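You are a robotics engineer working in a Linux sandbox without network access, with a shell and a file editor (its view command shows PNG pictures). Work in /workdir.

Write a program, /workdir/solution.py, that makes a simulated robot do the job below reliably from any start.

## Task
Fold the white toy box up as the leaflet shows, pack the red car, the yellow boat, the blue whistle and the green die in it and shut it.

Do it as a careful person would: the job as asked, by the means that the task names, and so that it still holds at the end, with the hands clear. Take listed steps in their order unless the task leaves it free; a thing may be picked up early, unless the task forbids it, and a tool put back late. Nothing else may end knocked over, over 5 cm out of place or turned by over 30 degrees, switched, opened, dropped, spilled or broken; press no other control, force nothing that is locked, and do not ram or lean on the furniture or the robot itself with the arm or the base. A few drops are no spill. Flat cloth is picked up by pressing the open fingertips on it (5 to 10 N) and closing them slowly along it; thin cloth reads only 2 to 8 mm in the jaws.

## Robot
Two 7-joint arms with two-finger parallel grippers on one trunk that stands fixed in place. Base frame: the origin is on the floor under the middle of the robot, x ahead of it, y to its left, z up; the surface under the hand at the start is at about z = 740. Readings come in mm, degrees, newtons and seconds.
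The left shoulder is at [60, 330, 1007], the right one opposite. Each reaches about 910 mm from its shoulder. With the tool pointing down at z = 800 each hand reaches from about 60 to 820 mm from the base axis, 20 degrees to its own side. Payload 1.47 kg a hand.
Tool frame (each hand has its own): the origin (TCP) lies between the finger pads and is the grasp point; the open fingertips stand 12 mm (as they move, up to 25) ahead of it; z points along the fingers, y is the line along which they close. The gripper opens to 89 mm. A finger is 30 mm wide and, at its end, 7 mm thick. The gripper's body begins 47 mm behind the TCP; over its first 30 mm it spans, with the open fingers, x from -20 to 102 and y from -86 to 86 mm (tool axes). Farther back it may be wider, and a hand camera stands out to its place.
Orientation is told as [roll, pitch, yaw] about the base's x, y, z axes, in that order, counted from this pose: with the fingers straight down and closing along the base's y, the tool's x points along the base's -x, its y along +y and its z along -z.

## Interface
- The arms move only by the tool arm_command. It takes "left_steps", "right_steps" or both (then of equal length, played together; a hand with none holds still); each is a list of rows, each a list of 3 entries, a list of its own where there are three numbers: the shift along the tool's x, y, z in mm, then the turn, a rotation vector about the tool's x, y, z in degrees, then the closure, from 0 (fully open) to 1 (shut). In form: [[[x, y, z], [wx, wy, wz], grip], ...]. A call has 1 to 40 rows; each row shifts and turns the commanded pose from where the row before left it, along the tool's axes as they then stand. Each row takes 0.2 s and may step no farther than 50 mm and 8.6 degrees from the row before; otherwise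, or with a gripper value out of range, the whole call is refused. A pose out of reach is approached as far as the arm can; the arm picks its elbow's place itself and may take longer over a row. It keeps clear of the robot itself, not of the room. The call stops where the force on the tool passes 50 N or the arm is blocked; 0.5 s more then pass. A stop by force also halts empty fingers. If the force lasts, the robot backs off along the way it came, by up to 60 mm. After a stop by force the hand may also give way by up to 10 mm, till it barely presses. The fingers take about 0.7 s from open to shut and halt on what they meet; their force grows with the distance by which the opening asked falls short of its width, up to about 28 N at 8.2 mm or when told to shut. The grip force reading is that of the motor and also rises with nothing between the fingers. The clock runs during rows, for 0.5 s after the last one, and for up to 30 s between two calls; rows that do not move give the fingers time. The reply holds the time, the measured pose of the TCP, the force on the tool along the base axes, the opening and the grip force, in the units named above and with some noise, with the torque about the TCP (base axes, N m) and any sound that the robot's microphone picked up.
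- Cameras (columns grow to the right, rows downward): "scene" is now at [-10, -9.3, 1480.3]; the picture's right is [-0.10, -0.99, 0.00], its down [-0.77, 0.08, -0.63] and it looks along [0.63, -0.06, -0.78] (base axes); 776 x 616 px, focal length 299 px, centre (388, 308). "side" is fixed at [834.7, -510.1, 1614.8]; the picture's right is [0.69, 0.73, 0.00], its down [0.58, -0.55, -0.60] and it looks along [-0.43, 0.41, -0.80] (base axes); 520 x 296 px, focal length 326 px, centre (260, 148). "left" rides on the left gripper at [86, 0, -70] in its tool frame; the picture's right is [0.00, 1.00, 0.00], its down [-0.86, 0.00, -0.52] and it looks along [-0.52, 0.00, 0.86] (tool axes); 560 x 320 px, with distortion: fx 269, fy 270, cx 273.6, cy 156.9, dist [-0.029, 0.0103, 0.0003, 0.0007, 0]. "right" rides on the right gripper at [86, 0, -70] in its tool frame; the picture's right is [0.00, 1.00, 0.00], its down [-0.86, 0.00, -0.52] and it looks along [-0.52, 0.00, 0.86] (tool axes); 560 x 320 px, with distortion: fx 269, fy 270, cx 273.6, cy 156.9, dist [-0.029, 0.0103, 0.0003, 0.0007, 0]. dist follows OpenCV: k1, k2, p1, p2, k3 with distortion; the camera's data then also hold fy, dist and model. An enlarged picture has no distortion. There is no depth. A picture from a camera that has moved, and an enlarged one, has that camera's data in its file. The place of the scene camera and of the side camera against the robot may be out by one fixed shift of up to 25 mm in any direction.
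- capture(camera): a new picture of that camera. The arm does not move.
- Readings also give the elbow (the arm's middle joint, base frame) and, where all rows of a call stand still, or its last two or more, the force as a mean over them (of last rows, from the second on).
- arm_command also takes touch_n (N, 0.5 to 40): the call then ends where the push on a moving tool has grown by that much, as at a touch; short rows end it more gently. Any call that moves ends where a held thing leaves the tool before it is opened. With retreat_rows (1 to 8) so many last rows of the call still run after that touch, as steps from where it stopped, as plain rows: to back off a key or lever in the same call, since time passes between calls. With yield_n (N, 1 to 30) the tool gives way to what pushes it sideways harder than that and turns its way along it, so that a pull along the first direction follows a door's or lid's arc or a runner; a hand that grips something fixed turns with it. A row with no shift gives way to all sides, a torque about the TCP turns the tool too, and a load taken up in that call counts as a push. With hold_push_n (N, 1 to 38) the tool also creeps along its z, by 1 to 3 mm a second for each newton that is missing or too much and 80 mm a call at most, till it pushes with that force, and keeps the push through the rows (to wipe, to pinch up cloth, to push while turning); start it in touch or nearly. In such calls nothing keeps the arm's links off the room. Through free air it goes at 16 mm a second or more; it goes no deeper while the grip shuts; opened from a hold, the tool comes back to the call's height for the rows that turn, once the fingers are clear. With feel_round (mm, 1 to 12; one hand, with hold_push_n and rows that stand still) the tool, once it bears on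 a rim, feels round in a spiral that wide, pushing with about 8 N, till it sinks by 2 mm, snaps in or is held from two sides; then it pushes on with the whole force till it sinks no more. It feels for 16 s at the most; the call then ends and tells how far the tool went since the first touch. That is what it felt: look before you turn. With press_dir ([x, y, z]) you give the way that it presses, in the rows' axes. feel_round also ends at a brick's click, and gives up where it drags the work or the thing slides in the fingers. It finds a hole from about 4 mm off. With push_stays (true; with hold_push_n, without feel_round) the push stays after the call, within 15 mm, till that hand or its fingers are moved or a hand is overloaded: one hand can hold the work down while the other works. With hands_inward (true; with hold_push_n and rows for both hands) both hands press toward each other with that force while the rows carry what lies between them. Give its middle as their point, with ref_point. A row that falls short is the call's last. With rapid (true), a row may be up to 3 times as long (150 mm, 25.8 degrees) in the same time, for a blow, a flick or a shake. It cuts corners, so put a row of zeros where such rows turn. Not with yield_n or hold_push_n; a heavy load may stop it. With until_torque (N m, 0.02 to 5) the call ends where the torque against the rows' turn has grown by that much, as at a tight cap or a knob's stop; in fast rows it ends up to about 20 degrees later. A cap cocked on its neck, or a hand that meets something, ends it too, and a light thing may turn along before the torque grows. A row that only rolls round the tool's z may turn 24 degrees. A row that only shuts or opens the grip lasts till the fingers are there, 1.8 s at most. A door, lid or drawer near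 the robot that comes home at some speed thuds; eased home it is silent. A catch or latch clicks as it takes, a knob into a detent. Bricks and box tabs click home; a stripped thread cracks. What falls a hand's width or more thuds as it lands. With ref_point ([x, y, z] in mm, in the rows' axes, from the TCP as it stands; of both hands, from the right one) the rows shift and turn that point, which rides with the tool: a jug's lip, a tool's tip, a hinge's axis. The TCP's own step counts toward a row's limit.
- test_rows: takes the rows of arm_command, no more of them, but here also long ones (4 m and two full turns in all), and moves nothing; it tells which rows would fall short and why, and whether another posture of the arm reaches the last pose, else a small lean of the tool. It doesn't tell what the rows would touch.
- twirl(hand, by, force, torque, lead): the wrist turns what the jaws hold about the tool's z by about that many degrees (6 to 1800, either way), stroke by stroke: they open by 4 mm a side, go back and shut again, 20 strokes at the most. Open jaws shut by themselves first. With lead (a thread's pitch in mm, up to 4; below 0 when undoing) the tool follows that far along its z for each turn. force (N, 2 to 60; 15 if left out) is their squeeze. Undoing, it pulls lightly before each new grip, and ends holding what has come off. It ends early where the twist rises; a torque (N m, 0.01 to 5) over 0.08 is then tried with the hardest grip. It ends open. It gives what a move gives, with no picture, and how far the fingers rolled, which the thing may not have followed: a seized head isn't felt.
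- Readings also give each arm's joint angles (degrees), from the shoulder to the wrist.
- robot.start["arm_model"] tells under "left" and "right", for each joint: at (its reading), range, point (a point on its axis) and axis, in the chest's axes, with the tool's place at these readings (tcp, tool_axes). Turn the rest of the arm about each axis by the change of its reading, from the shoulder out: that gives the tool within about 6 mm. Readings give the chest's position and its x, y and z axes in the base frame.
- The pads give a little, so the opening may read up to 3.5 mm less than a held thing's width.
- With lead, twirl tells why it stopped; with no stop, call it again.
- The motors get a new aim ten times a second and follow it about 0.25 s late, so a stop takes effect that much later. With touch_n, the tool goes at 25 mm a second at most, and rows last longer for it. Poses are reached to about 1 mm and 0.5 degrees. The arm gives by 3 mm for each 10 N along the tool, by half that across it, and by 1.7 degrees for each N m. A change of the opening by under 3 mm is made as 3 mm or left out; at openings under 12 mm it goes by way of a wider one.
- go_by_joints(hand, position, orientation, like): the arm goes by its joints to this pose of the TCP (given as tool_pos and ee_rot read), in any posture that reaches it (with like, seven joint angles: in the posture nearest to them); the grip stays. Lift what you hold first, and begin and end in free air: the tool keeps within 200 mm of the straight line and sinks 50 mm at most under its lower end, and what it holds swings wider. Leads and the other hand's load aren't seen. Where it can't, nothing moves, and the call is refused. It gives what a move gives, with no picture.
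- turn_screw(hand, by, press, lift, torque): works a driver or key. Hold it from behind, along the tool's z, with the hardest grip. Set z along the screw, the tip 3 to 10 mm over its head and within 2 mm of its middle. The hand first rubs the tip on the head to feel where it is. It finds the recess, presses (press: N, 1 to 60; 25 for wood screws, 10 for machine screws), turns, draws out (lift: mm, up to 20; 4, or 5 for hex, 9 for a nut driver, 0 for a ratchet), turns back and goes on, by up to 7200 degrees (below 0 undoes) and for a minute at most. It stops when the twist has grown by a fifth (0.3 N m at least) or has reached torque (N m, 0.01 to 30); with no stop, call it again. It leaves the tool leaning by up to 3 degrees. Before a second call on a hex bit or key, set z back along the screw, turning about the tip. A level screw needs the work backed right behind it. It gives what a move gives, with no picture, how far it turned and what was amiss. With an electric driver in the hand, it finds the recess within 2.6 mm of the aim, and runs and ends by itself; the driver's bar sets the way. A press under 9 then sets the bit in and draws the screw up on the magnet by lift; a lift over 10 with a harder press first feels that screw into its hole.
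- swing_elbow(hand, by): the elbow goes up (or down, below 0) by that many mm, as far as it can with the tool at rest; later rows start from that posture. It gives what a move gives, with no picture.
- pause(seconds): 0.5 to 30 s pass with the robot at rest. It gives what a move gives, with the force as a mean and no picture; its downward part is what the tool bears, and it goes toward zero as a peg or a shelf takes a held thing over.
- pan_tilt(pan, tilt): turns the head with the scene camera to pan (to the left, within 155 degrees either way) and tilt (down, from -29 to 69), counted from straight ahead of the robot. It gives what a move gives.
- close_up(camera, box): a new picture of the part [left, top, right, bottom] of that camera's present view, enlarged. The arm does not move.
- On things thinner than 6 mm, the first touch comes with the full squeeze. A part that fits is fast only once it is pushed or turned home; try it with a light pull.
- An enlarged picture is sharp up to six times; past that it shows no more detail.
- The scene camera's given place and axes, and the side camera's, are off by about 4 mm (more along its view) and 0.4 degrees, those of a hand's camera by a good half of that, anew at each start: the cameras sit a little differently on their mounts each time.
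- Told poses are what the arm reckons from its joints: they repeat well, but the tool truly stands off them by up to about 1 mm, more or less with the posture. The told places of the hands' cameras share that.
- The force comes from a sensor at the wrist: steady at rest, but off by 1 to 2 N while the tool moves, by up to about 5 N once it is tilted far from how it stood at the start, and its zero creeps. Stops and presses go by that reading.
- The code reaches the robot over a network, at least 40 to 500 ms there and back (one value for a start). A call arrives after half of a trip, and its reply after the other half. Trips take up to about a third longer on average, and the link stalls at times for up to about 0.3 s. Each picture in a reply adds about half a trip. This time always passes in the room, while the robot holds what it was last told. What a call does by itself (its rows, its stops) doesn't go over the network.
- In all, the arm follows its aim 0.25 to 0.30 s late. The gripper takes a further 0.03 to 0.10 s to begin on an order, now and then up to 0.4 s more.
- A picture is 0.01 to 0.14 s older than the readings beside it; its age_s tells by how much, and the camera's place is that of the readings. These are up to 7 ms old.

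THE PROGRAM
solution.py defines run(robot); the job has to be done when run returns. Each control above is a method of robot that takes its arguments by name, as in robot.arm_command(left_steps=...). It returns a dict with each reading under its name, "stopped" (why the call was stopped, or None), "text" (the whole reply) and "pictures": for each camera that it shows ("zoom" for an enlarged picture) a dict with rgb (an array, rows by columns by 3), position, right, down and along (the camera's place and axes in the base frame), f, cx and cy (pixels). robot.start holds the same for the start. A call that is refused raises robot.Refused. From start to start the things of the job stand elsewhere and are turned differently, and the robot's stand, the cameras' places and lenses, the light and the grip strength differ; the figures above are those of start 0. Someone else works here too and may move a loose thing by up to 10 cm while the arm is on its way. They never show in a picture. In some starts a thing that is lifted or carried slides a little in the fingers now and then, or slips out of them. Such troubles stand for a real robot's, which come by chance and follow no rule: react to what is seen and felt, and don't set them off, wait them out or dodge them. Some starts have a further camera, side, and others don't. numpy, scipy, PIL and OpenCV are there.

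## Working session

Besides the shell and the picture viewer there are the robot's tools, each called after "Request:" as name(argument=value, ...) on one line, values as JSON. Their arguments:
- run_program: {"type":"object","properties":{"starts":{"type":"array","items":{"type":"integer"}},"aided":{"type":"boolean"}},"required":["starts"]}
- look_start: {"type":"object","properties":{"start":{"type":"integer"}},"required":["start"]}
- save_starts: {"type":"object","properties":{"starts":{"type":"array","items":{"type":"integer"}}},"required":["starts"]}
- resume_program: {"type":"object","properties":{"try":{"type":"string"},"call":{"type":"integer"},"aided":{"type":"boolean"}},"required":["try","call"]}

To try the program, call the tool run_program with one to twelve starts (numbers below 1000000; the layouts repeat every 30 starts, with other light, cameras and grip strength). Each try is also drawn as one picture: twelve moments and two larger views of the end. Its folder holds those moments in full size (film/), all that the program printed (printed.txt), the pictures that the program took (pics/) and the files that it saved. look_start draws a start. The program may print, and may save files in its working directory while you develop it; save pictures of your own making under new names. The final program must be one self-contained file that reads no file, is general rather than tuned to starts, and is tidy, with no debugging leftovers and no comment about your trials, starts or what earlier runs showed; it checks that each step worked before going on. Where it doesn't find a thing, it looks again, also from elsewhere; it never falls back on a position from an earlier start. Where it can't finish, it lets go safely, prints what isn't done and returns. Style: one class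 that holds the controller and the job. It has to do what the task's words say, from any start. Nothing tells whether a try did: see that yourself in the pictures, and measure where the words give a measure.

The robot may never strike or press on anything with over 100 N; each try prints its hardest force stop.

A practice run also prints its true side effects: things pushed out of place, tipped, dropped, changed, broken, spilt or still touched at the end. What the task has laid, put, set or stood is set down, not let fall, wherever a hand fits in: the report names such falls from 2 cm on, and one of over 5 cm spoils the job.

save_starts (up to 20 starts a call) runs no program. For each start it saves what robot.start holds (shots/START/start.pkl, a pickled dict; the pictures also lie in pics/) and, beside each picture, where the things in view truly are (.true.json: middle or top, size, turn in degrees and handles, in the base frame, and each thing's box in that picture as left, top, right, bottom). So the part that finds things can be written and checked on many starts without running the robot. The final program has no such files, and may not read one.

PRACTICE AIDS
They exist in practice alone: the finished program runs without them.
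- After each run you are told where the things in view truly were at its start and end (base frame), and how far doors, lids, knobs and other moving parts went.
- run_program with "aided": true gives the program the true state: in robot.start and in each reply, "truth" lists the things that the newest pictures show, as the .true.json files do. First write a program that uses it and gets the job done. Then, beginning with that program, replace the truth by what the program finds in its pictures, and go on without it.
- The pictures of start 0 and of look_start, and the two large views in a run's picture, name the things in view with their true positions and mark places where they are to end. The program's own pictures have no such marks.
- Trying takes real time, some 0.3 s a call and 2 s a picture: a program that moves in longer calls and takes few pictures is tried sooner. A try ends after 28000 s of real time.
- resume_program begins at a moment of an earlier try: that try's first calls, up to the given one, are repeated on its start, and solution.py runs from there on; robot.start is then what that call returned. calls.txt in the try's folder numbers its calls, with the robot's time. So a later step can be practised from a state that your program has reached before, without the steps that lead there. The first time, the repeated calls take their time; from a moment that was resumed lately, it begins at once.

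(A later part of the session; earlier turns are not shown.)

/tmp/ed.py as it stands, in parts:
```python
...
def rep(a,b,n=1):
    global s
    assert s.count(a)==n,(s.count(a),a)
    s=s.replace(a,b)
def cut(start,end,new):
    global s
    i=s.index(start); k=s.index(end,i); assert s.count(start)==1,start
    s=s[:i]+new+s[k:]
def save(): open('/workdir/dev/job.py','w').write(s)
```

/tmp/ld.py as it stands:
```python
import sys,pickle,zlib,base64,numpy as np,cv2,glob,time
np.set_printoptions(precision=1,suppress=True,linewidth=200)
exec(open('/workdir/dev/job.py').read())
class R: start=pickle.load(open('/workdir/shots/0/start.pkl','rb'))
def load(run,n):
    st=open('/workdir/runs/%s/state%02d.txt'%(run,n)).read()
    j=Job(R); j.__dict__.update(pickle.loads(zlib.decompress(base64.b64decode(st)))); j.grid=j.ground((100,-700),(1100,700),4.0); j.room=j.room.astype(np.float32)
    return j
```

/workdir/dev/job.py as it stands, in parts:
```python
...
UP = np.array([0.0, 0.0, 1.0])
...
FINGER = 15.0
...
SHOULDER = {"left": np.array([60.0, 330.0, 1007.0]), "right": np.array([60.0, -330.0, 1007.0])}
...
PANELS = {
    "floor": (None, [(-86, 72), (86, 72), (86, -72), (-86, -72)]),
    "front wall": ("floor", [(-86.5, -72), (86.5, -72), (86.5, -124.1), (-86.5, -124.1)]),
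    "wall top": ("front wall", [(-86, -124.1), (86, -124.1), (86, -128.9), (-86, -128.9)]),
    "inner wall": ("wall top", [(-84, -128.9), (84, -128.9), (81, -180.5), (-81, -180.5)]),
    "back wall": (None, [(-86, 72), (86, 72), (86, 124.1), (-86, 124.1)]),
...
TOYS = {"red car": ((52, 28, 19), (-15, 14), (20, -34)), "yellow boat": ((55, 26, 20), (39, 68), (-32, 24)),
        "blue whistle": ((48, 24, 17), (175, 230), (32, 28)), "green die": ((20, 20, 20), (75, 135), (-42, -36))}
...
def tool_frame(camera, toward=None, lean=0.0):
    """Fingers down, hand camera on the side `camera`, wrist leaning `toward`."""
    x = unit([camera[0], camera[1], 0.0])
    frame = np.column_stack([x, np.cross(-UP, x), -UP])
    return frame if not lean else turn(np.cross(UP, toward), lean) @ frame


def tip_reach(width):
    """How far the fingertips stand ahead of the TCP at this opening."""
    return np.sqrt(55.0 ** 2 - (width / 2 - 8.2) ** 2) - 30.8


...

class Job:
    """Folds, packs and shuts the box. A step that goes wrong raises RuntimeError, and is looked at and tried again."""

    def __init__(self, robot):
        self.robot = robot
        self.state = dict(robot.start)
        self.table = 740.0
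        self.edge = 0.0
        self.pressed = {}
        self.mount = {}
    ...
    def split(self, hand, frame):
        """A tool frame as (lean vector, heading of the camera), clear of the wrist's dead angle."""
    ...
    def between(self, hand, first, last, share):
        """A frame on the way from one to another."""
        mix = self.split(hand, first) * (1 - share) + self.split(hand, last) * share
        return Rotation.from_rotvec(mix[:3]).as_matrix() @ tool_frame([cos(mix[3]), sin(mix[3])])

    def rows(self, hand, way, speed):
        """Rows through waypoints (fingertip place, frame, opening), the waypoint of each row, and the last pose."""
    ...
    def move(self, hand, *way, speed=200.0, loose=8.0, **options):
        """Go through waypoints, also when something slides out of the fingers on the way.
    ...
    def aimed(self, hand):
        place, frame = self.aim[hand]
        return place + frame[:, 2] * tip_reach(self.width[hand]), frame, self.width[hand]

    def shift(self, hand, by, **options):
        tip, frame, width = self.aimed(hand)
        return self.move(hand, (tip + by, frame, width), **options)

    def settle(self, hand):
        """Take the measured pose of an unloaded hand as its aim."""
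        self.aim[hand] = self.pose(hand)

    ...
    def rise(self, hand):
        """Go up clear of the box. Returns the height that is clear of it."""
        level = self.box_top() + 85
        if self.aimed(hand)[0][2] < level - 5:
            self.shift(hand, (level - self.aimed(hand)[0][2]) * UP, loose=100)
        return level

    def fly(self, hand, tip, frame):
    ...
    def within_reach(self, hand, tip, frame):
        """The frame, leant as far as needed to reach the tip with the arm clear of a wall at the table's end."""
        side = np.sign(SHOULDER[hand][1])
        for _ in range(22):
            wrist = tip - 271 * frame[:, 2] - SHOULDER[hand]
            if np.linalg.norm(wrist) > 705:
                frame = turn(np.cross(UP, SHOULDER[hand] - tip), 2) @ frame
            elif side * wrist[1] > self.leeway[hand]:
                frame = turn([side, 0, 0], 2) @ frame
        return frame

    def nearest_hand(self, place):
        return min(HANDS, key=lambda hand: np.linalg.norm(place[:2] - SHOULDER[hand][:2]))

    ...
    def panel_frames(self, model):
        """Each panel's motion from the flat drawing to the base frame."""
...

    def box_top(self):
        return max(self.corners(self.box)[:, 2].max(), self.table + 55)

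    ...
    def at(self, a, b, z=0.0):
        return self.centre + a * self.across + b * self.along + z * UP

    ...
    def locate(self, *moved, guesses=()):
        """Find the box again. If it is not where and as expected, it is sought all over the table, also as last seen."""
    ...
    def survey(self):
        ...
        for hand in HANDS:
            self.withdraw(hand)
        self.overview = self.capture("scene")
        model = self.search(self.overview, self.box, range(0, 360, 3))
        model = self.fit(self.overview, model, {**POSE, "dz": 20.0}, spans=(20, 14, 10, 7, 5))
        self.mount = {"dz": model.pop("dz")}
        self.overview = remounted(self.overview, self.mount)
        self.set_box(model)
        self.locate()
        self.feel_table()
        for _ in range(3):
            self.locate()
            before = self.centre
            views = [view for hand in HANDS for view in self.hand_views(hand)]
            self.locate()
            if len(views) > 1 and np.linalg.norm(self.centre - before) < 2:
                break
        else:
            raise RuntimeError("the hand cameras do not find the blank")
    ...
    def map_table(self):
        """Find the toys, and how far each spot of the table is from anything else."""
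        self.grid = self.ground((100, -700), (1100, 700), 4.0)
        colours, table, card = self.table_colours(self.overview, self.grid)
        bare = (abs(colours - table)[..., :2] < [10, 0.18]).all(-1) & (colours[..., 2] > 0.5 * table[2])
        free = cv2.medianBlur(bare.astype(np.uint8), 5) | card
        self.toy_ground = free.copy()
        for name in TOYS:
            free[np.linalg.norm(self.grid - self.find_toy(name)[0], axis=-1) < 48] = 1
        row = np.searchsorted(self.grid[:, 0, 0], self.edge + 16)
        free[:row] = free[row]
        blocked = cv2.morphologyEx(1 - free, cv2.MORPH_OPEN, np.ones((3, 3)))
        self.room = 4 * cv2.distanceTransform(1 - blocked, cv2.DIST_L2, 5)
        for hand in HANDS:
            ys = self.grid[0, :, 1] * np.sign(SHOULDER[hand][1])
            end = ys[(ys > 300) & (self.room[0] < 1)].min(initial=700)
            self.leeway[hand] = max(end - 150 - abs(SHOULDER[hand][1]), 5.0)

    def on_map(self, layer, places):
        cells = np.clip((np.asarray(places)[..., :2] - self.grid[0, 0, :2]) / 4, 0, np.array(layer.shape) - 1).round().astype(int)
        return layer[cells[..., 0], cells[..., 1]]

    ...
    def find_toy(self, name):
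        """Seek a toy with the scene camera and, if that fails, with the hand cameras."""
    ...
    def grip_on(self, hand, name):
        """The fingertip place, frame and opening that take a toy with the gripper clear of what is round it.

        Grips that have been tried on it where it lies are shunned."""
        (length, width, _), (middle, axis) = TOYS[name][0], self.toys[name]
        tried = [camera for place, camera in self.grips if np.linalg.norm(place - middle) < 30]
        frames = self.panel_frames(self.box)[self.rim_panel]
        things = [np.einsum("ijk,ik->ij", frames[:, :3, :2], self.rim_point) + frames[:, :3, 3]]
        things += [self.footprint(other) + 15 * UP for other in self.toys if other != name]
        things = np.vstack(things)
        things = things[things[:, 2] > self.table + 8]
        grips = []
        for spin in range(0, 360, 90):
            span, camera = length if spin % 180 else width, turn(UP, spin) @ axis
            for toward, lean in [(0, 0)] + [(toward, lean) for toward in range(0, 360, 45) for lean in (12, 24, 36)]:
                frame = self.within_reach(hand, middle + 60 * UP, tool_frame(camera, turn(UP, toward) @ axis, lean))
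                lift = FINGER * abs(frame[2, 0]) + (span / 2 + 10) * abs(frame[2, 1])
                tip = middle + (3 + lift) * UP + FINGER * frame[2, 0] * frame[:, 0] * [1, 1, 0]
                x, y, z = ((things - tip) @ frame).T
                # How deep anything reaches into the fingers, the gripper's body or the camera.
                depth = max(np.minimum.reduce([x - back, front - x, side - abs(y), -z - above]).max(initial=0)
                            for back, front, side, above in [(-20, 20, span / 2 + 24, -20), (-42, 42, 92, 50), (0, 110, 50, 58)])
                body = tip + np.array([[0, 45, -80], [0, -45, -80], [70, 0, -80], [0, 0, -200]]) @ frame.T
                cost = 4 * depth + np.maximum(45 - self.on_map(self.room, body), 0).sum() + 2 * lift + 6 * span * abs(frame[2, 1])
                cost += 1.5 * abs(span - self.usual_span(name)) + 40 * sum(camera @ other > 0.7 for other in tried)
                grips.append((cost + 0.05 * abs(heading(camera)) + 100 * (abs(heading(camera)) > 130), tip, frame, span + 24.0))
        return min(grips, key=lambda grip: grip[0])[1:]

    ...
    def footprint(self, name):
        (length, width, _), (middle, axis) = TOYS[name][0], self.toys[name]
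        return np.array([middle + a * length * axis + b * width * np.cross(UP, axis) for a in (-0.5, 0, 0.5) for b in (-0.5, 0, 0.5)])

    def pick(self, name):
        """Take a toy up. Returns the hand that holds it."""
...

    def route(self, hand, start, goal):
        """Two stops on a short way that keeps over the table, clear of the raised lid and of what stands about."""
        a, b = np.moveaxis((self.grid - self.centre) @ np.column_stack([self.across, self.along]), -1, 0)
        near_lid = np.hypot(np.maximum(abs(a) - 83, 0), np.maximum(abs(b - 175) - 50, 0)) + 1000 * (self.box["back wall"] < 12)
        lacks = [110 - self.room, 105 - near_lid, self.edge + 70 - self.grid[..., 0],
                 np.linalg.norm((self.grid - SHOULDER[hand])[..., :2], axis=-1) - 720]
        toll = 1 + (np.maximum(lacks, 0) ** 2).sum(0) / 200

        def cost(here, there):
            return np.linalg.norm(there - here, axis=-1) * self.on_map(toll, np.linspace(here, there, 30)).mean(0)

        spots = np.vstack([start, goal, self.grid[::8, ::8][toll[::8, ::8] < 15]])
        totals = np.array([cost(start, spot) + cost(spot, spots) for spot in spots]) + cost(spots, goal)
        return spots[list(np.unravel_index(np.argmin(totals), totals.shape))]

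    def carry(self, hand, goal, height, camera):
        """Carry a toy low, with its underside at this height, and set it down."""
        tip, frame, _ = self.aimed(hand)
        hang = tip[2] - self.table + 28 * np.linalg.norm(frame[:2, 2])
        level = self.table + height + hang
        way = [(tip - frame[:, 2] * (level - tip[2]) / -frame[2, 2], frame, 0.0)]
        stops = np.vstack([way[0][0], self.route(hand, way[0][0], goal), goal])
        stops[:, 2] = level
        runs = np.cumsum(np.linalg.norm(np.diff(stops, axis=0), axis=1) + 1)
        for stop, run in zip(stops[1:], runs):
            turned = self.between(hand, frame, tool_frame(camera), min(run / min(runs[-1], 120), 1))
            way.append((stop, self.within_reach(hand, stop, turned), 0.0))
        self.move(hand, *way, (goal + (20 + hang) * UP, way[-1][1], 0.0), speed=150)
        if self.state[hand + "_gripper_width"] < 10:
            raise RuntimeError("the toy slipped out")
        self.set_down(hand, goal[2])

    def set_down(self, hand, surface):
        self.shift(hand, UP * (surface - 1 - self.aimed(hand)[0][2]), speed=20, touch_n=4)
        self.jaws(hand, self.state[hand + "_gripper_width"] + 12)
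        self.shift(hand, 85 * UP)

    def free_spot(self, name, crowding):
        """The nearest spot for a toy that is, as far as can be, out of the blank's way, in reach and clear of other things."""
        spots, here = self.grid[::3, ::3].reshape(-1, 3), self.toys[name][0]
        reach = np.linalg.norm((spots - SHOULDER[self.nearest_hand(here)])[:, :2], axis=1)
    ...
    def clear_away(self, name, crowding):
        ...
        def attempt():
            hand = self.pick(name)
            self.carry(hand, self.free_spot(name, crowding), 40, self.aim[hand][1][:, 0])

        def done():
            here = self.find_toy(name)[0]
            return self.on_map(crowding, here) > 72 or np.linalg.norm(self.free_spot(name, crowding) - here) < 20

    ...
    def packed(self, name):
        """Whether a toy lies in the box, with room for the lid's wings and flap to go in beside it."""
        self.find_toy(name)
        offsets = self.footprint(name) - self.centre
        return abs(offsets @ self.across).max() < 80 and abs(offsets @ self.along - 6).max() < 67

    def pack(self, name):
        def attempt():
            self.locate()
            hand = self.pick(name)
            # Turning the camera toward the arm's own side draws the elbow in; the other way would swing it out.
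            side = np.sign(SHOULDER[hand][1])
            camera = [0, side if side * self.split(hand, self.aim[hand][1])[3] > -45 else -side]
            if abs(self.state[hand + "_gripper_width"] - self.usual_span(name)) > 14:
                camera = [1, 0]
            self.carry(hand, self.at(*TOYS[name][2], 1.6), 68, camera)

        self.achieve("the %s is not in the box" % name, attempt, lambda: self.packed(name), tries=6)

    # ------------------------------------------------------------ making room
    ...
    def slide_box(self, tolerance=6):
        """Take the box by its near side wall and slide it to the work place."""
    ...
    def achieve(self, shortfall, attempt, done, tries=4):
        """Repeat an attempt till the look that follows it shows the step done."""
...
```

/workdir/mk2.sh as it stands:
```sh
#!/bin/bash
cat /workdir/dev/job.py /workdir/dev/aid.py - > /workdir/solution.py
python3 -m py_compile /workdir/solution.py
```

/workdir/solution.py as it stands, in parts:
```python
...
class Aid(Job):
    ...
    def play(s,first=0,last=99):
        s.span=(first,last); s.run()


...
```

View /tmp/o.png

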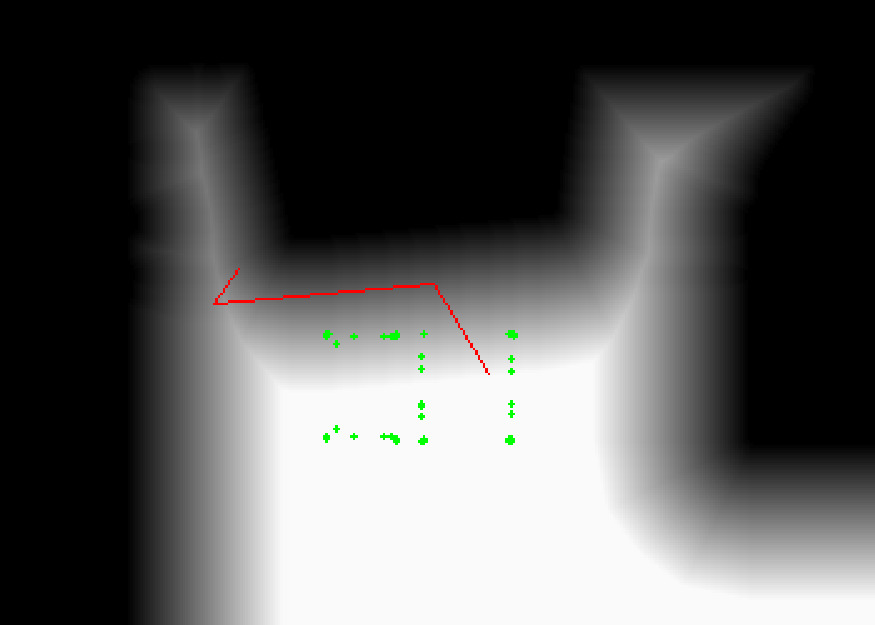

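```bash
cd /workdir && cat /tmp/ed.py && cat > /tmp/e79.py <<'EOF'
exec(open('/tmp/ed.py').read())
rep('''class Job:
''','''def intrusion(things, tip, frame, fingers):
    """How deep any of these points reaches into the fingers' room (back, front, side, end), the gripper's body or its camera."""
    x, y, z = ((things - tip) @ frame).T
    return max(np.minimum.reduce([x - back, front - x, side - abs(y), end - z]).max(initial=0)
               for back, front, side, end in [fingers, (-42, 42, 92, -50), (0, 110, 50, -58)])


class Job:
''')
rep('''        level = self.box_top() + 85
        if self.aimed(hand)[0][2] < level - 5:
            self.shift(hand, (level - self.aimed(hand)[0][2]) * UP, loose=100)
        return level
''','''        tip, frame, width = self.aimed(hand)
        top = np.r_[tip[:2], self.box_top() + 85]
        if tip[2] < top[2] - 5:
            self.move(hand, (top, self.within_reach(hand, top, frame), width), loose=100)
        return top[2]
''')
rep('np.linalg.norm(wrist) > 705','np.linalg.norm(wrist) > 700')
rep('''    def box_top(self):
''','''    def card_points(self):
        """Points all over the panels that stand clear of the table."""
        middles = np.array([np.mean(outline, axis=0) for _, outline in PANELS.values()])[self.rim_panel]
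        frames = self.panel_frames(self.box)[self.rim_panel]
        points = np.vstack([np.einsum("ijk,ik->ij", frames[:, :3, :2], middles + share * (self.rim_point - middles)) + frames[:, :3, 3]
                            for share in (0.33, 0.67, 1)])
        return points[points[:, 2] > self.table + 8]

    def box_top(self):
''')
rep('''        frames = self.panel_frames(self.box)[self.rim_panel]
        things = [np.einsum("ijk,ik->ij", frames[:, :3, :2], self.rim_point) + frames[:, :3, 3]]
        things += [self.footprint(other) + 15 * UP for other in self.toys if other != name]
        things = np.vstack(things)
        things = things[things[:, 2] > self.table + 8]
''','''        things = np.vstack([self.card_points()] + [self.footprint(other) + 15 * UP for other in self.toys if other != name])
''')
rep('''                lift = FINGER * abs(frame[2, 0])''','''                frame = self.within_reach(hand, middle - 90 * frame[:, 2], frame)
                lift = FINGER * abs(frame[2, 0])''')
rep('''                x, y, z = ((things - tip) @ frame).T
                # How deep anything reaches into the fingers, the gripper's body or the camera.
                depth = max(np.minimum.reduce([x - back, front - x, side - abs(y), -z - above]).max(initial=0)
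                            for back, front, side, above in [(-20, 20, span / 2 + 24, -20), (-42, 42, 92, 50), (0, 110, 50, 58)])
''','''                depth = intrusion(things, tip, frame, (-20, 20, span / 2 + 24, 20))
''')
cut('    def route(self','    def set_down(self','''    def route(self, hand, start, goal):
        """Two stops on a short way that keeps over the table, clear of what stands about and, if it can, of the raised lid."""
        a, b = np.moveaxis((self.grid - self.centre) @ np.column_stack([self.across, self.along]), -1, 0)
        near_lid = (np.hypot(np.maximum(abs(a) - 83, 0), np.maximum(abs(b - 175) - 50, 0)) < 105) & (self.box["back wall"] > 12)
        lacks = [110 - self.room, self.edge + 70 - self.grid[..., 0], np.linalg.norm((self.grid - SHOULDER[hand])[..., :2], axis=-1) - 720]
        toll = 1 + 2 * near_lid + (np.maximum(lacks, 0) ** 2).sum(0) / 100

        def cost(here, there):
            return np.linalg.norm(there - here, axis=-1) * self.on_map(toll, np.linspace(here, there, 30)).mean(0)

        spots = np.vstack([start, goal, self.grid[::8, ::8][toll[::8, ::8] < 30]])
        totals = np.array([cost(start, spot) + cost(spot, spots) for spot in spots]) + cost(spots, goal)
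        return spots[list(np.unravel_index(np.argmin(totals), totals.shape))]

    def low_way(self, hand, goal, camera):
        """Waypoints that take a toy to just over the goal, low over the table, and higher only where the box is in the way."""
        tip, frame, _ = self.aimed(hand)
        hang = tip[2] - self.table + 28 * np.linalg.norm(frame[:2, 2])
        start = tip - frame[:, 2] * (self.table + 40 + hang - tip[2]) / -frame[2, 2]
        stops = np.vstack([start, self.route(hand, start, goal), goal])[:, :2]
        runs = np.r_[0, np.cumsum(np.linalg.norm(np.diff(stops, axis=0), axis=1) + 1)]
        card, poses, lifts = self.card_points(), [], []
        for run in np.linspace(0, runs[-1], int(runs[-1] / 25) + 2):
            place = np.array([np.interp(run, runs, stops[:, 0]), np.interp(run, runs, stops[:, 1]), start[2]])
            turned = self.between(hand, frame, tool_frame(camera), min(run / min(runs[-1], 120), 1))
            for lift in range(0, 200, 4):
                turned = self.within_reach(hand, place - lift * turned[:, 2], turned)
                if intrusion(card, place - lift * turned[:, 2], turned, (-45, 45, 50, hang + 18)) <= 0:
                    break
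            poses.append((place, turned))
            lifts.append(lift)
        way = [(place - max(lifts[max(i - 1, 0):i + 2]) * turned[:, 2], turned, 0.0) for i, (place, turned) in enumerate(poses)]
        return way + [(goal + (20 + hang) * UP, turned, 0.0)]

    def carry(self, hand, goal, camera):
        self.move(hand, *self.low_way(hand, goal, camera), speed=150)
        if self.state[hand + "_gripper_width"] < 10:
            raise RuntimeError("the toy slipped out")
        self.set_down(hand, goal[2])

''')
rep('self.free_spot(name, crowding), 40, self.aim','self.free_spot(name, crowding), self.aim')
rep('''            here = self.find_toy(name)[0]
            return self.on_map(crowding, here) > 72 or''','''            here = self.find_toy(name)[0]
            return self.packed(name) or self.on_map(crowding, here) > 72 or''')
rep('''        self.find_toy(name)
        offsets = self.footprint(name) - self.centre
        return abs(offsets @ self.across).max() < 80 and abs(offsets @ self.along - 6).max() < 67
''','''        offsets = self.footprint(name) - self.centre
        return self.clicks >= 2 and abs(offsets @ self.across).max() < 80 and abs(offsets @ self.along - 6).max() < 67
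''')
rep('''            self.locate()
            hand = self.pick(name)
''','''            self.slide_box(25)
            hand = self.pick(name)
''')
rep('''self.carry(hand, self.at(*TOYS[name][2], 1.6), 68, camera)

        self.achieve("the %s is not in the box" % name, attempt, lambda: self.packed(name), tries=6)
''','''self.carry(hand, self.at(*TOYS[name][2], 1.6), camera)

        def done():
            self.locate()
            self.find_toy(name)
            return self.packed(name)

        self.achieve("the %s is not in the box" % name, attempt, done, tries=6)
''')
save()
EOF
python3 /tmp/e79.py && cat > /tmp/r2.py <<'EOF'
exec(open('/tmp/ld.py').read())
for run in sorted(glob.glob('/workdir/runs/078_start*')):
    run=run.split('/')[-1]; j=load(run,11); print(run,j.box['yaw'].round())
    for n in TOYS:
        h=j.nearest_hand(j.toys[n][0]); j.grips=[]; t=time.time(); tip,f,w=j.grip_on(h,n); t1=time.time()-t
        j.width[h]=0.; j.aim[h]=(tip-f[:,2]*tip_reach(0),f)
        side=np.sign(SHOULDER[h][1]); cam=[0, side if side*j.split(h,f)[3]>-45 else -side]
        t=time.time(); way=j.low_way(h,j.at(*TOYS[n][2],1.6),cam); t2=time.time()-t
        P=np.array([w[0] for w in way]); rows=j.rows(h,way,150)[0]
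        reach=max(np.linalg.norm(p-271*f[:,2]-SHOULDER[h]) for p,f,_ in way)
        print('  %-8s %s (%.0f,%.0f) w%.0f lean%.0f rows %d reach %.0f room %.0f t %.1f %.1f z'%(n.split()[1],h[0],*tip[:2],w-24,np.degrees(np.arccos(-f[2,2])),len(rows),reach,j.on_map(j.room,P[2:]).min(),t1,t2),' '.join('%.0f'%z for z in P[:,2]-j.table))
EOF
python3 /tmp/r2.py
```

```text
s=open('/workdir/dev/job.py').read()
def rep(a,b,n=1):
    global s
    assert s.count(a)==n,(s.count(a),a)
    s=s.replace(a,b)
def cut(start,end,new):
    global s
    i=s.index(start); k=s.index(end,i); assert s.count(start)==1,start
    s=s[:i]+new+s[k:]
def save(): open('/workdir/dev/job.py','w').write(s)
078_start31 269.0
  car      l (512,418) w28 lean16 rows 19 reach 538 room 136 t 0.1 0.1 z 55 55 55 55 55 55 55 55 55 55 87 87 87 87 87 37
  boat     r (817,-346) w26 lean24 rows 35 reach 700 room 105 t 0.1 0.1 z 60 60 60 60 60 60 60 60 60 60 60 60 60 60 60 60 60 96 96 96 92 92 92 92 92 92 42
  whistle  r (648,-404) w24 lean0 rows 31 reach 700 room 111 t 0.1 0.1 z 43 43 43 43 43 43 43 43 43 43 43 43 43 43 43 43 43 43 43 43 43 75 75 75 75 75 75 25
  die      l (679,369) w20 lean12 rows 20 reach 639 room 164 t 0.1 0.1 z 52 52 52 52 52 52 52 52 52 52 84 84 84 84 84 84 34
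078_start39 90.0
  car      l (671,317) w52 lean0 rows 33 reach 613 room 116 t 0.1 0.2 z 43 43 43 43 43 147 171 171 171 171 171 171 155 147 131 107 75 75 75 75 25
  boat     r (719,-337) w26 lean0 rows 22 reach 661 room 127 t 0.1 0.1 z 43 43 43 43 43 43 43 43 43 75 75 75 75 75 75 75 43 43 25
  whistle  r (465,-361) w24 lean0 rows 24 reach 555 room 188 t 0.1 0.1 z 43 43 43 43 43 43 43 43 75 75 75 75 75 75 75 25
  die      l (695,410) w20 lean24 rows 39 reach 569 room 123 t 0.1 0.2 z 60 60 60 60 60 60 60 148 188 188 188 188 188 188 172 168 156 92 92 92 60 92 92 42
078_start44 270.0
  car      l (699,464) w52 lean12 rows 26 reach 685 room 96 t 0.1 0.1 z 52 52 52 52 52 52 52 52 52 52 52 52 84 84 84 84 84 34
  boat     r (821,-262) w26 lean19 rows 31 reach 703 room 113 t 0.1 0.1 z 57 57 57 57 57 89 89 89 153 153 153 133 89 89 89 89 89 57 57 39
  whistle  r (719,-302) w24 lean0 rows 33 reach 712 room 112 t 0.1 0.1 z 43 43 43 43 43 43 43 91 91 91 155 155 155 139 127 103 75 75 25
  die      l (609,404) w20 lean0 rows 24 reach 556 room 150 t 0.1 0.1 z 43 43 43 43 43 43 43 43 43 43 75 75 75 75 75 25
078_start46 270.0
  car      l (686,303) w52 lean0 rows 30 reach 629 room 138 t 0.1 0.1 z 43 43 43 43 43 43 75 75 75 75 75 75 25
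  boat     r (467,-346) w26 lean0 rows 25 reach 559 room 196 t 0.1 0.2 z 43 43 79 95 95 155 171 171 171 171 171 171 155 143 123 79 75 25
  whistle  l (447,320) w24 lean0 rows 18 reach 579 room 216 t 0.1 0.1 z 43 43 43 43 43 43 75 75 75 75 75 75 75 75 25
  die      l (425,406) w20 lean14 rows 23 reach 486 room 148 t 0.1 0.1 z 54 54 54 54 54 54 54 54 54 86 86 86 86 86 35
078_start60 270.0
  car      l (564,317) w52 lean0 rows 25 reach 538 room 220 t 0.1 0.1 z 43 43 43 43 43 43 75 75 75 75 75 25
  boat     r (436,-438) w26 lean12 rows 34 reach 557 room 116 t 0.1 0.2 z 52 52 52 52 52 52 92 92 156 180 180 180 180 180 180 164 152 132 88 84 34
  whistle  r (692,-297) w24 lean36 rows 34 reach 607 room 116 t 0.1 0.2 z 68 68 68 173 195 196 196 196 196 196 180 168 152 116 100 50
  die      l (555,407) w20 lean13 rows 24 reach 485 room 136 t 0.1 0.1 z 53 53 53 53 53 53 53 53 53 53 85 85 85 85 85 34
078_start62 271.0
  car      l (643,373) w52 lean12 rows 23 reach 628 room 156 t 0.1 0.1 z 52 52 52 52 52 52 52 52 52 84 84 84 84 84 34
  boat     r (563,-372) w26 lean0 rows 33 reach 554 room 168 t 0.1 0.1 z 43 43 43 43 43 43 143 175 175 175 175 175 175 107 95 95 75 75 25
  whistle  r (678,-329) w24 lean0 rows 27 reach 700 room 105 t 0.1 0.1 z 43 43 43 43 43 43 43 43 43 43 43 43 43 43 43 43 79 79 79 75 75 75 75 25
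  die      l (498,322) w20 lean0 rows 20 reach 488 room 221 t 0.1 0.1 z 43 43 43 43 43 43 75 75 75 75 75 25
078_start63 270.0
  car      l (643,368) w52 lean12 rows 28 reach 644 room 172 t 0.1 0.1 z 52 52 52 52 52 52 52 52 52 84 84 84 84 84 34
  boat     r (637,-300) w26 lean0 rows 46 reach 700 room 96 t 0.1 0.1 z 43 43 43 43 43 43 43 43 43 43 43 43 43 43 43 43 43 43 79 79 79 75 75 75 43 43 43 25
  whistle  r (499,-349) w24 lean0 rows 37 reach 700 room 120 t 0.1 0.1 z 43 43 43 43 43 43 43 43 43 43 43 43 43 43 43 43 43 43 43 43 43 43 75 75 75 75 75 75 25
  die      l (516,367) w20 lean5 rows 17 reach 488 room 180 t 0.1 0.1 z 47 47 47 47 47 47 47 47 79 79 79 79 79 29
078_start67 271.0
  car      l (585,307) w52 lean0 rows 25 reach 543 room 168 t 0.1 0.1 z 43 43 43 43 43 43 75 75 75 75 75 25
  boat     r (504,-351) w26 lean0 rows 38 reach 563 room 144 t 0.1 0.2 z 43 43 43 43 43 151 171 171 171 171 171 171 151 139 123 75 75 25
  whistle  r (446,-404) w24 lean36 rows 38 reach 615 room 116 t 0.1 0.2 z 68 68 68 68 68 68 68 184 196 196 196 196 196 196 128 112 100 100 100 50
  die      l (759,359) w20 lean4 rows 23 reach 692 room 107 t 0.1 0.1 z 46 46 46 46 46 46 46 46 46 46 46 46 46 78 78 78 78 82 82 28
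078_start68 270.0
  car      l (698,425) w52 lean0 rows 21 reach 647 room 111 t 0.1 0.1 z 43 43 43 43 43 43 43 43 43 43 43 75 75 75 75 75 75 25
  boat     r (716,-179) w26 lean0 rows 22 reach 699 room 121 t 0.1 0.1 z 43 43 43 43 43 43 43 43 43 75 75 75 75 75 75 75 43 43 25
  whistle  r (647,-288) w24 lean0 rows 28 reach 700 room 115 t 0.1 0.1 z 43 43 43 43 43 43 43 43 43 43 43 43 43 43 43 43 43 83 83 83 75 75 75 75 25
  die      l (488,438) w20 lean0 rows 34 reach 488 room 178 t 0.1 0.1 z 43 43 43 43 43 43 43 43 43 43 43 75 75 75 75 75 25
078_start70 270.0
  car      l (652,473) w28 lean12 rows 22 reach 599 room 89 t 0.1 0.1 z 52 52 52 52 52 52 52 52 52 52 52 52 52 84 84 84 84 84 34
  boat     r (714,-185) w26 lean0 rows 23 reach 700 room 96 t 0.1 0.1 z 43 43 43 43 43 43 43 43 43 43 75 75 75 75 75 75 43 43 43 25
  whistle  r (698,-265) w24 lean0 rows 24 reach 699 room 96 t 0.1 0.1 z 43 43 43 43 43 43 43 43 43 43 43 43 43 75 75 75 75 75 75 75 25
  die      l (565,457) w20 lean13 rows 31 reach 489 room 139 t 0.1 0.1 z 53 53 53 53 53 53 53 53 53 53 53 53 85 85 85 85 85 34
078_start71 270.0
  car      l (769,404) w52 lean11 rows 25 reach 697 room 94 t 0.1 0.1 z 52 52 52 52 52 52 52 52 52 52 52 52 52 52 52 52 84 84 84 84 84 33
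  boat     r (707,-297) w26 lean0 rows 28 reach 666 room 114 t 0.1 0.1 z 43 43 43 67 83 99 103 103 103 139 139 139 119 75 75 75 75 75 43 43 43 25
  whistle  r (628,-328) w24 lean0 rows 25 reach 605 room 120 t 0.1 0.2 z 43 43 71 91 159 175 175 175 175 175 175 155 143 127 87 75 25
  die      l (469,385) w20 lean0 rows 23 reach 481 room 224 t 0.1 0.1 z 43 43 43 43 43 43 43 43 43 75 75 75 75 75 25
078_start77 90.0
  car      l (589,364) w52 lean12 rows 30 reach 700 room 110 t 0.1 0.1 z 52 52 52 52 52 52 52 64 80 84 84 84 84 84 80 60 52 52 84 84 84 84 84 84 84 34
  boat     r (566,-325) w26 lean0 rows 18 reach 517 room 212 t 0.1 0.1 z 43 43 43 43 43 43 75 75 75 75 75 75 43 43 25
  whistle  r (487,-310) w24 lean0 rows 21 reach 575 room 236 t 0.1 0.1 z 43 43 43 43 43 75 75 75 75 75 75 75 75 25
  die      l (682,379) w20 lean12 rows 36 reach 703 room 108 t 0.1 0.1 z 52 52 52 52 52 52 68 84 84 84 84 84 84 72 52 52 52 84 84 84 84 84 84 84 84 84 34
```

```bash
cd /workdir && cat > /tmp/e79b.py <<'EOF'
exec(open('/tmp/ed.py').read())
rep('toll = 1 + 2 * near_lid','toll = 1 + 6 * near_lid')
rep('''        way = [(place - max(lifts[max(i - 1, 0):i + 2]) * turned[:, 2], turned, 0.0) for i, (place, turned) in enumerate(poses)]
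        return way + [(goal + (20 + hang) * UP, turned, 0.0)]
''','''        for i, (place, turned) in enumerate(poses):
            place = place - max(lifts[max(i - 1, 0):i + 2]) * turned[:, 2]
            yield place, self.within_reach(hand, place, turned), 0.0
        yield goal + (20 + hang) * UP, turned, 0.0
''')
save()
EOF
python3 /tmp/e79b.py && sed -i 's/way=j.low_way(h,j.at(\*TOYS\[n\]\[2\],1.6),cam)/way=list(j.low_way(h,j.at(*TOYS[n][2],1.6),cam))/' /tmp/r2.py && python3 /tmp/r2.py | cut -c1-200 | awk '{m=0; for(i=15;i<=NF;i++) if($i+0>m) m=$i+0; if(m>100||$1~/078/) print}'
```

```text
078_start31 269.0
078_start39 90.0
  car      l (671,317) w52 lean0 rows 37 reach 677 room 108 t 0.1 0.2 z 43 43 43 43 43 43 131 147 155 155 155 155 155 151 139 115 75 75 75 75 75 75 75 75 25
  die      l (695,410) w20 lean24 rows 41 reach 679 room 108 t 0.1 0.2 z 60 60 60 60 60 60 60 60 160 172 172 172 172 172 172 164 148 120 92 92 92 92 92 92 92 92 92 92 42
078_start44 270.0
078_start46 270.0
  boat     r (467,-346) w26 lean0 rows 25 reach 559 room 196 t 0.1 0.2 z 43 43 79 95 95 155 171 171 171 171 171 171 155 143 123 79 75 25
078_start60 270.0
  boat     r (436,-438) w26 lean12 rows 34 reach 557 room 116 t 0.1 0.2 z 52 52 52 52 52 52 92 92 156 180 180 180 180 180 180 164 152 132 88 84 34
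  whistle  r (692,-297) w24 lean36 rows 38 reach 607 room 147 t 0.1 0.2 z 68 68 68 68 68 172 196 196 196 196 196 196 180 168 152 116 100 50
078_start62 271.0
078_start63 270.0
078_start67 271.0
  boat     r (504,-351) w26 lean0 rows 38 reach 563 room 136 t 0.1 0.2 z 43 43 43 43 43 147 171 171 171 171 171 171 151 139 123 75 75 25
  whistle  r (446,-404) w24 lean36 rows 39 reach 615 room 116 t 0.1 0.2 z 68 68 68 68 68 68 68 68 168 196 196 196 196 196 196 128 112 100 100 100 50
078_start68 270.0
078_start70 270.0
078_start71 270.0
  whistle  r (628,-328) w24 lean0 rows 27 reach 663 room 99 t 0.1 0.1 z 43 43 43 43 43 43 43 43 83 103 103 155 155 155 143 131 111 75 75 25
078_start77 90.0
```

```bash
cd /workdir && cp dev/job.py dev/job_079.py && ./mk2.sh <<'EOF'
def body(j):
    j.play()
EOF
python3 -c "import ast;ast.parse(open('/workdir/solution.py').read())"; wc -l solution.py
```

```text
1451 solution.py
```

Request:
run_program(starts=[69,93,64,65,66,72,73,75,76,78,79,90], aided=true)

```text
start 69: the program ran to its end; ended at 1022 s after 500 calls; force stops 0; side effects: none; picture: runs/079_start69/film.png
truly, at the start (base frame, mm): white toy box middle [499.0, 53.0, 741.0], turned 6.0 degrees; red car middle [673.0, 319.0, 749.0], turned 123.0 degrees; white toy box inside top [499.0, 54.0, 742.0], turned 6.0 degrees; yellow boat middle [725.0, -340.0, 750.0], turned 122.0 degrees; blue whistle middle [470.0, -367.0, 748.0], turned -24.0 degrees; green die middle [690.0, 408.0, 750.0], turned -21.0 degrees; white toy box inner wall middle [514.0, -101.0, 741.0], turned to -0.0 degrees (shut 90.0, open 0.0); white toy box left front ear middle [398.0, -57.0, 741.0], turned to -0.0 degrees (shut 90.0, open 0.0); white toy box wall top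 middle [511.0, -73.0, 741.0], turned to -0.0 degrees (shut 90.0, open 0.0); white toy box front wall middle [509.0, -45.0, 741.0], turned to -0.0 degrees (shut 90.0, open 0.0); white toy box lid middle [479.0, 244.0, 741.0], turned to 0.0 degrees (shut 90.0, open 0.0); white toy box left lid wing middle [377.0, 238.0, 741.0], turned to 0.0 degrees (shut 90.0, open 0.0); white toy box back wall middle [489.0, 150.0, 741.0], turned to -0.0 degrees (shut 90.0, open 0.0); white toy box lid flap middle [470.0, 334.0, 741.0], turned to 0.0 degrees (shut 90.0, open 0.0); white toy box left back ear middle [378.0, 138.0, 741.0], turned to 0.0 degrees (shut 90.0, open 0.0); white toy box right lid wing middle [581.0, 258.0, 741.0], turned to 0.0 degrees (shut 90.0, open 0.0)
truly, at the end (base frame, mm): white toy box middle [486.0, -56.0, 741.0], turned 1.0 degrees; red car middle [508.0, -91.0, 751.0], turned 180.0 degrees; white toy box inside top [486.0, -55.0, 742.0], turned 1.0 degrees; yellow boat middle [453.0, -26.0, 752.0], turned 91.0 degrees; blue whistle middle [519.0, -30.0, 750.0], turned -94.0 degrees; green die middle [446.0, -106.0, 752.0], turned 0.0 degrees; white toy box wall top middle [487.0, -126.0, 793.0], turned to 89.4 degrees (shut 90.0, open 0.0); white toy box left front ear middle [431.0, -127.0, 767.0], turned to 89.6 degrees (shut 90.0, open 0.0); white toy box front wall middle [487.0, -128.0, 767.0], turned to 89.5 degrees (shut 90.0, open 0.0); white toy box lid flap middle [487.0, -120.0, 771.0], turned to 87.7 degrees (shut 90.0, open 0.0); white toy box inner wall middle [487.0, -123.0, 767.0], turned to 89.8 degrees (shut 90.0, open 0.0); white toy box right front ear middle [544.0, -125.0, 767.0], turned to 89.6 degrees (shut 90.0,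 open 0.0); white toy box lid middle [486.0, -50.0, 793.0], turned to 92.1 degrees (shut 90.0, open 0.0); white toy box left lid wing middle [404.0, -55.0, 773.0], turned to 91.5 degrees (shut 90.0, open 0.0); white toy box left side middle [400.0, -57.0, 767.0], turned to 90.1 degrees (shut 90.0, open 0.0); white toy box left back ear middle [427.0, 13.0, 767.0], turned to 89.5 degrees (shut 90.0, open 0.0)
truly, parts that move: white toy box inner wall turns from 90 (shut) to 0 (open) degrees: -0 at the start, -0 to 133.4 on the way, 89.8 at the end; white toy box left front ear turns from 90 (shut) to 0 (open) degrees: -0 at the start, -24.4 to 151.3 on the way, 89.6 at the end; white toy box wall top turns from 90 (shut) to 0 (open) degrees: -0 at the start, -2.8 to 90.5 on the way, 89.4 at the end; white toy box front wall turns from 90 (shut) to 0 (open) degrees: -0 at the start, -0.1 to 91 on the way, 89.5 at the end; white toy box lid turns from 90 (shut) to 0 (open) degrees: 0 at the start, -0.6 to 92.1 on the way, 92.1 at the end; white toy box left lid wing turns from 90 (shut) to 0 (open) degrees: 0 at the start, -0.1 to 154 on the way, 91.5 at the end; white toy box back wall turns from 90 (shut) to 0 (open) degrees: -0 at the start, -1.1 to 90.6 on the way, 87.7 at the end; white toy box lid flap turns from 90 (shut) to 0 (open) degrees: 0 at the start, 0 to 139.2 on the way, 87.7 at the end
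The box is folded, packed and shut.
ANGLES Rs=89.4 Ls=90.1 fw=89.5 top=89.4 in=89.8 bw=87.7 lid=92.1 flap=87.7 Lw=91.5 Rw=91.6 Lfe=89.6 Rfe=89.6 Lbe=89.5 Rbe=89.5

start 93: the program ran to its end; ended at 858 s after 527 calls; force stops 0; side effects: none; picture: runs/079_start93/film.png
truly, at the start (base frame, mm): white toy box middle [623.0, 92.0, 741.0], turned 143.0 degrees; red car middle [635.0, 339.0, 749.0], turned 76.0 degrees; white toy box inside top [622.0, 91.0, 742.0], turned 143.0 degrees; yellow boat middle [590.0, -242.0, 750.0], turned -100.0 degrees; blue whistle middle [502.0, -234.0, 748.0], turned 153.0 degrees; green die middle [513.0, 366.0, 750.0], turned -104.0 degrees; white toy box lid flap middle [453.0, -135.0, 741.0], turned to 0.0 degrees (shut 90.0, open 0.0); white toy box lid middle [508.0, -62.0, 741.0], turned to 0.0 degrees (shut 90.0, open 0.0); white toy box right side middle [534.0, 159.0, 741.0], turned to -0.0 degrees (shut 90.0, open 0.0); white toy box right lid wing middle [423.0, -4.0, 741.0], turned to 0.0 degrees (shut 90.0, open 0.0); white toy box right back ear middle [475.0, 81.0, 741.0], turned to 0.0 degrees (shut 90.0, open 0.0); white toy box left lid wing middle [588.0, -127.0, 741.0], turned to 0.0 degrees (shut 90.0, open 0.0); white toy box right front ear middle [593.0, 238.0, 741.0], turned to -0.0 degrees (shut 90.0, open 0.0); white toy box back wall middle [564.0, 13.0, 741.0], turned to -0.0 degrees (shut 90.0, open 0.0); white toy box left back ear middle [654.0, -53.0, 741.0], turned to 0.0 degrees (shut 90.0, open 0.0); white toy box front wall middle [682.0, 170.0, 741.0], turned to -0.0 degrees (shut 90.0, open 0.0)
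truly, at the end (base frame, mm): white toy box middle [512.0, 65.0, 741.0], turned -180.0 degrees; red car middle [529.0, 98.0, 751.0], turned 1.0 degrees; white toy box inside top [512.0, 64.0, 742.0], turned -180.0 degrees; yellow boat middle [481.0, 36.0, 752.0], turned -95.0 degrees; blue whistle middle [546.0, 42.0, 750.0], turned 85.0 degrees; green die middle [469.0, 103.0, 752.0], turned -91.0 degrees; white toy box wall top middle [512.0, 135.0, 793.0], turned to 93.9 degrees (shut 90.0, open 0.0); white toy box right front ear middle [455.0, 134.0, 767.0], turned to 89.6 degrees (shut 90.0, open 0.0); white toy box lid flap middle [512.0, 128.0, 774.0], turned to 88.7 degrees (shut 90.0, open 0.0); white toy box front wall middle [512.0, 137.0, 767.0], turned to 89.5 degrees (shut 90.0, open 0.0); white toy box inner wall middle [512.0, 132.0, 767.0], turned to 85.3 degrees (shut 90.0, open 0.0); white toy box right lid wing middle [430.0, 62.0, 775.0], turned to 89.7 degrees (shut 90.0, open 0.0); white toy box left front ear middle [569.0, 135.0, 767.0], turned to 89.6 degrees (shut 90.0, open 0.0); white toy box lid middle [512.0, 59.0, 795.0], turned to 90.9 degrees (shut 90.0, open 0.0); white toy box right side middle [426.0, 64.0, 767.0], turned to 90.1 degrees (shut 90.0, open 0.0); white toy box right back ear middle [455.0, -6.0, 767.0], turned to 89.6 degrees (shut 90.0, open 0.0)
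truly, parts that move: white toy box lid flap turns from 90 (shut) to 0 (open) degrees: 0 at the start, 0 to 138.2 on the way, 88.7 at the end; white toy box lid turns from 90 (shut) to 0 (open) degrees: 0 at the start, -0.9 to 91.5 on the way, 90.9 at the end; white toy box right side turns from 90 (shut) to 0 (open) degrees: -0 at the start, -0 to 147.8 on the way, 90.1 at the end; white toy box right lid wing turns from 90 (shut) to 0 (open) degrees: 0 at the start, -0.3 to 152.3 on the way, 89.7 at the end; white toy box right back ear turns from 90 (shut) to 0 (open) degrees: 0 at the start, -24.4 to 152.9 on the way, 89.6 at the end; white toy box left lid wing turns from 90 (shut) to 0 (open) degrees: 0 at the start, 0 to 155.4 on the way, 91.9 at the end; white toy box right front ear turns from 90 (shut) to 0 (open) degrees: -0 at the start, -24.4 to 151.8 on the way, 89.6 at the end; white toy box back wall turns from 90 (shut) to 0 (open) degrees: -0 at the start, -1.5 to 90.5 on the way, 87.6 at the end
The box is folded, packed and shut.
ANGLES Rs=90.1 Ls=89.6 fw=89.5 top=93.9 in=85.3 bw=87.6 lid=90.9 flap=88.7 Lw=91.9 Rw=89.7 Lfe=89.6 Rfe=89.6 Lbe=89.5 Rbe=89.6

start 64: the program ran to its end; ended at 893 s after 522 calls; force stops 0; side effects: none; picture: runs/079_start64/film.png
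truly, at the start (base frame, mm): white toy box middle [528.0, -16.0, 741.0], turned -5.0 degrees; red car middle [402.0, 342.0, 749.0], turned -80.0 degrees; white toy box inside top [528.0, -15.0, 742.0], turned -5.0 degrees; yellow boat middle [594.0, -256.0, 750.0], turned -21.0 degrees; blue whistle middle [733.0, -248.0, 748.0], turned 135.0 degrees; green die middle [527.0, 325.0, 750.0], turned -95.0 degrees; green wiper cup middle [445.0, -618.0, 754.0], turned -90.0 degrees; ball bearing middle [484.0, -560.0, 758.0], turned 0.0 degrees; yellow felt plug middle [422.0, -545.0, 753.0], turned -90.0 degrees; ball bearing middle [548.0, -560.0, 758.0], turned 0.0 degrees; roller base middle [582.0, -710.0, 750.0], turned -90.0 degrees; white axle pin middle [503.0, -490.0, 759.0], turned 0.0 degrees; ball bearing middle [612.0, -560.0, 758.0], turned 0.0 degrees; white toy box left lid wing middle [443.0, 189.0, 741.0], turned to 0.0 degrees (shut 90.0, open 0.0); white axle pin middle [551.0, -490.0, 759.0], turned 180.0 degrees; white axle pin middle [599.0, -490.0, 759.0], turned 180.0 degrees
truly, at the end (base frame, mm): white toy box middle [484.0, -64.0, 741.0], turned 1.0 degrees; red car middle [505.0, -104.0, 751.0], turned -1.0 degrees; white toy box inside top [484.0, -63.0, 742.0], turned 1.0 degrees; yellow boat middle [453.0, -40.0, 752.0], turned -88.0 degrees; blue whistle middle [523.0, -33.0, 750.0], turned 63.0 degrees; green die middle [443.0, -103.0, 752.0], turned -1.0 degrees; white toy box wall top middle [485.0, -134.0, 793.0], turned to 88.3 degrees (shut 90.0, open 0.0); white toy box left front ear middle [428.0, -135.0, 767.0], turned to 89.6 degrees (shut 90.0, open 0.0); white toy box front wall middle [485.0, -137.0, 767.0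], turned to 89.5 degrees (shut 90.0, open 0.0); white toy box inner wall middle [485.0, -131.0, 768.0], turned to 90.9 degrees (shut 90.0, open 0.0); white toy box lid flap middle [485.0, -128.0, 768.0], turned to 86.2 degrees (shut 90.0, open 0.0); white axle pin middle [503.0, -490.0, 759.0], turned 0.0 degrees; white toy box right front ear middle [542.0, -134.0, 767.0], turned to 89.6 degrees (shut 90.0, open 0.0); white axle pin middle [551.0, -490.0, 759.0], turned 180.0 degrees; white toy box lid middle [484.0, -59.0, 791.0], turned to 93.7 degrees (shut 90.0, open 0.0); white toy box left lid wing middle [402.0, -63.0, 771.0], turned to 90.5 degrees (shut 90.0, open 0.0)
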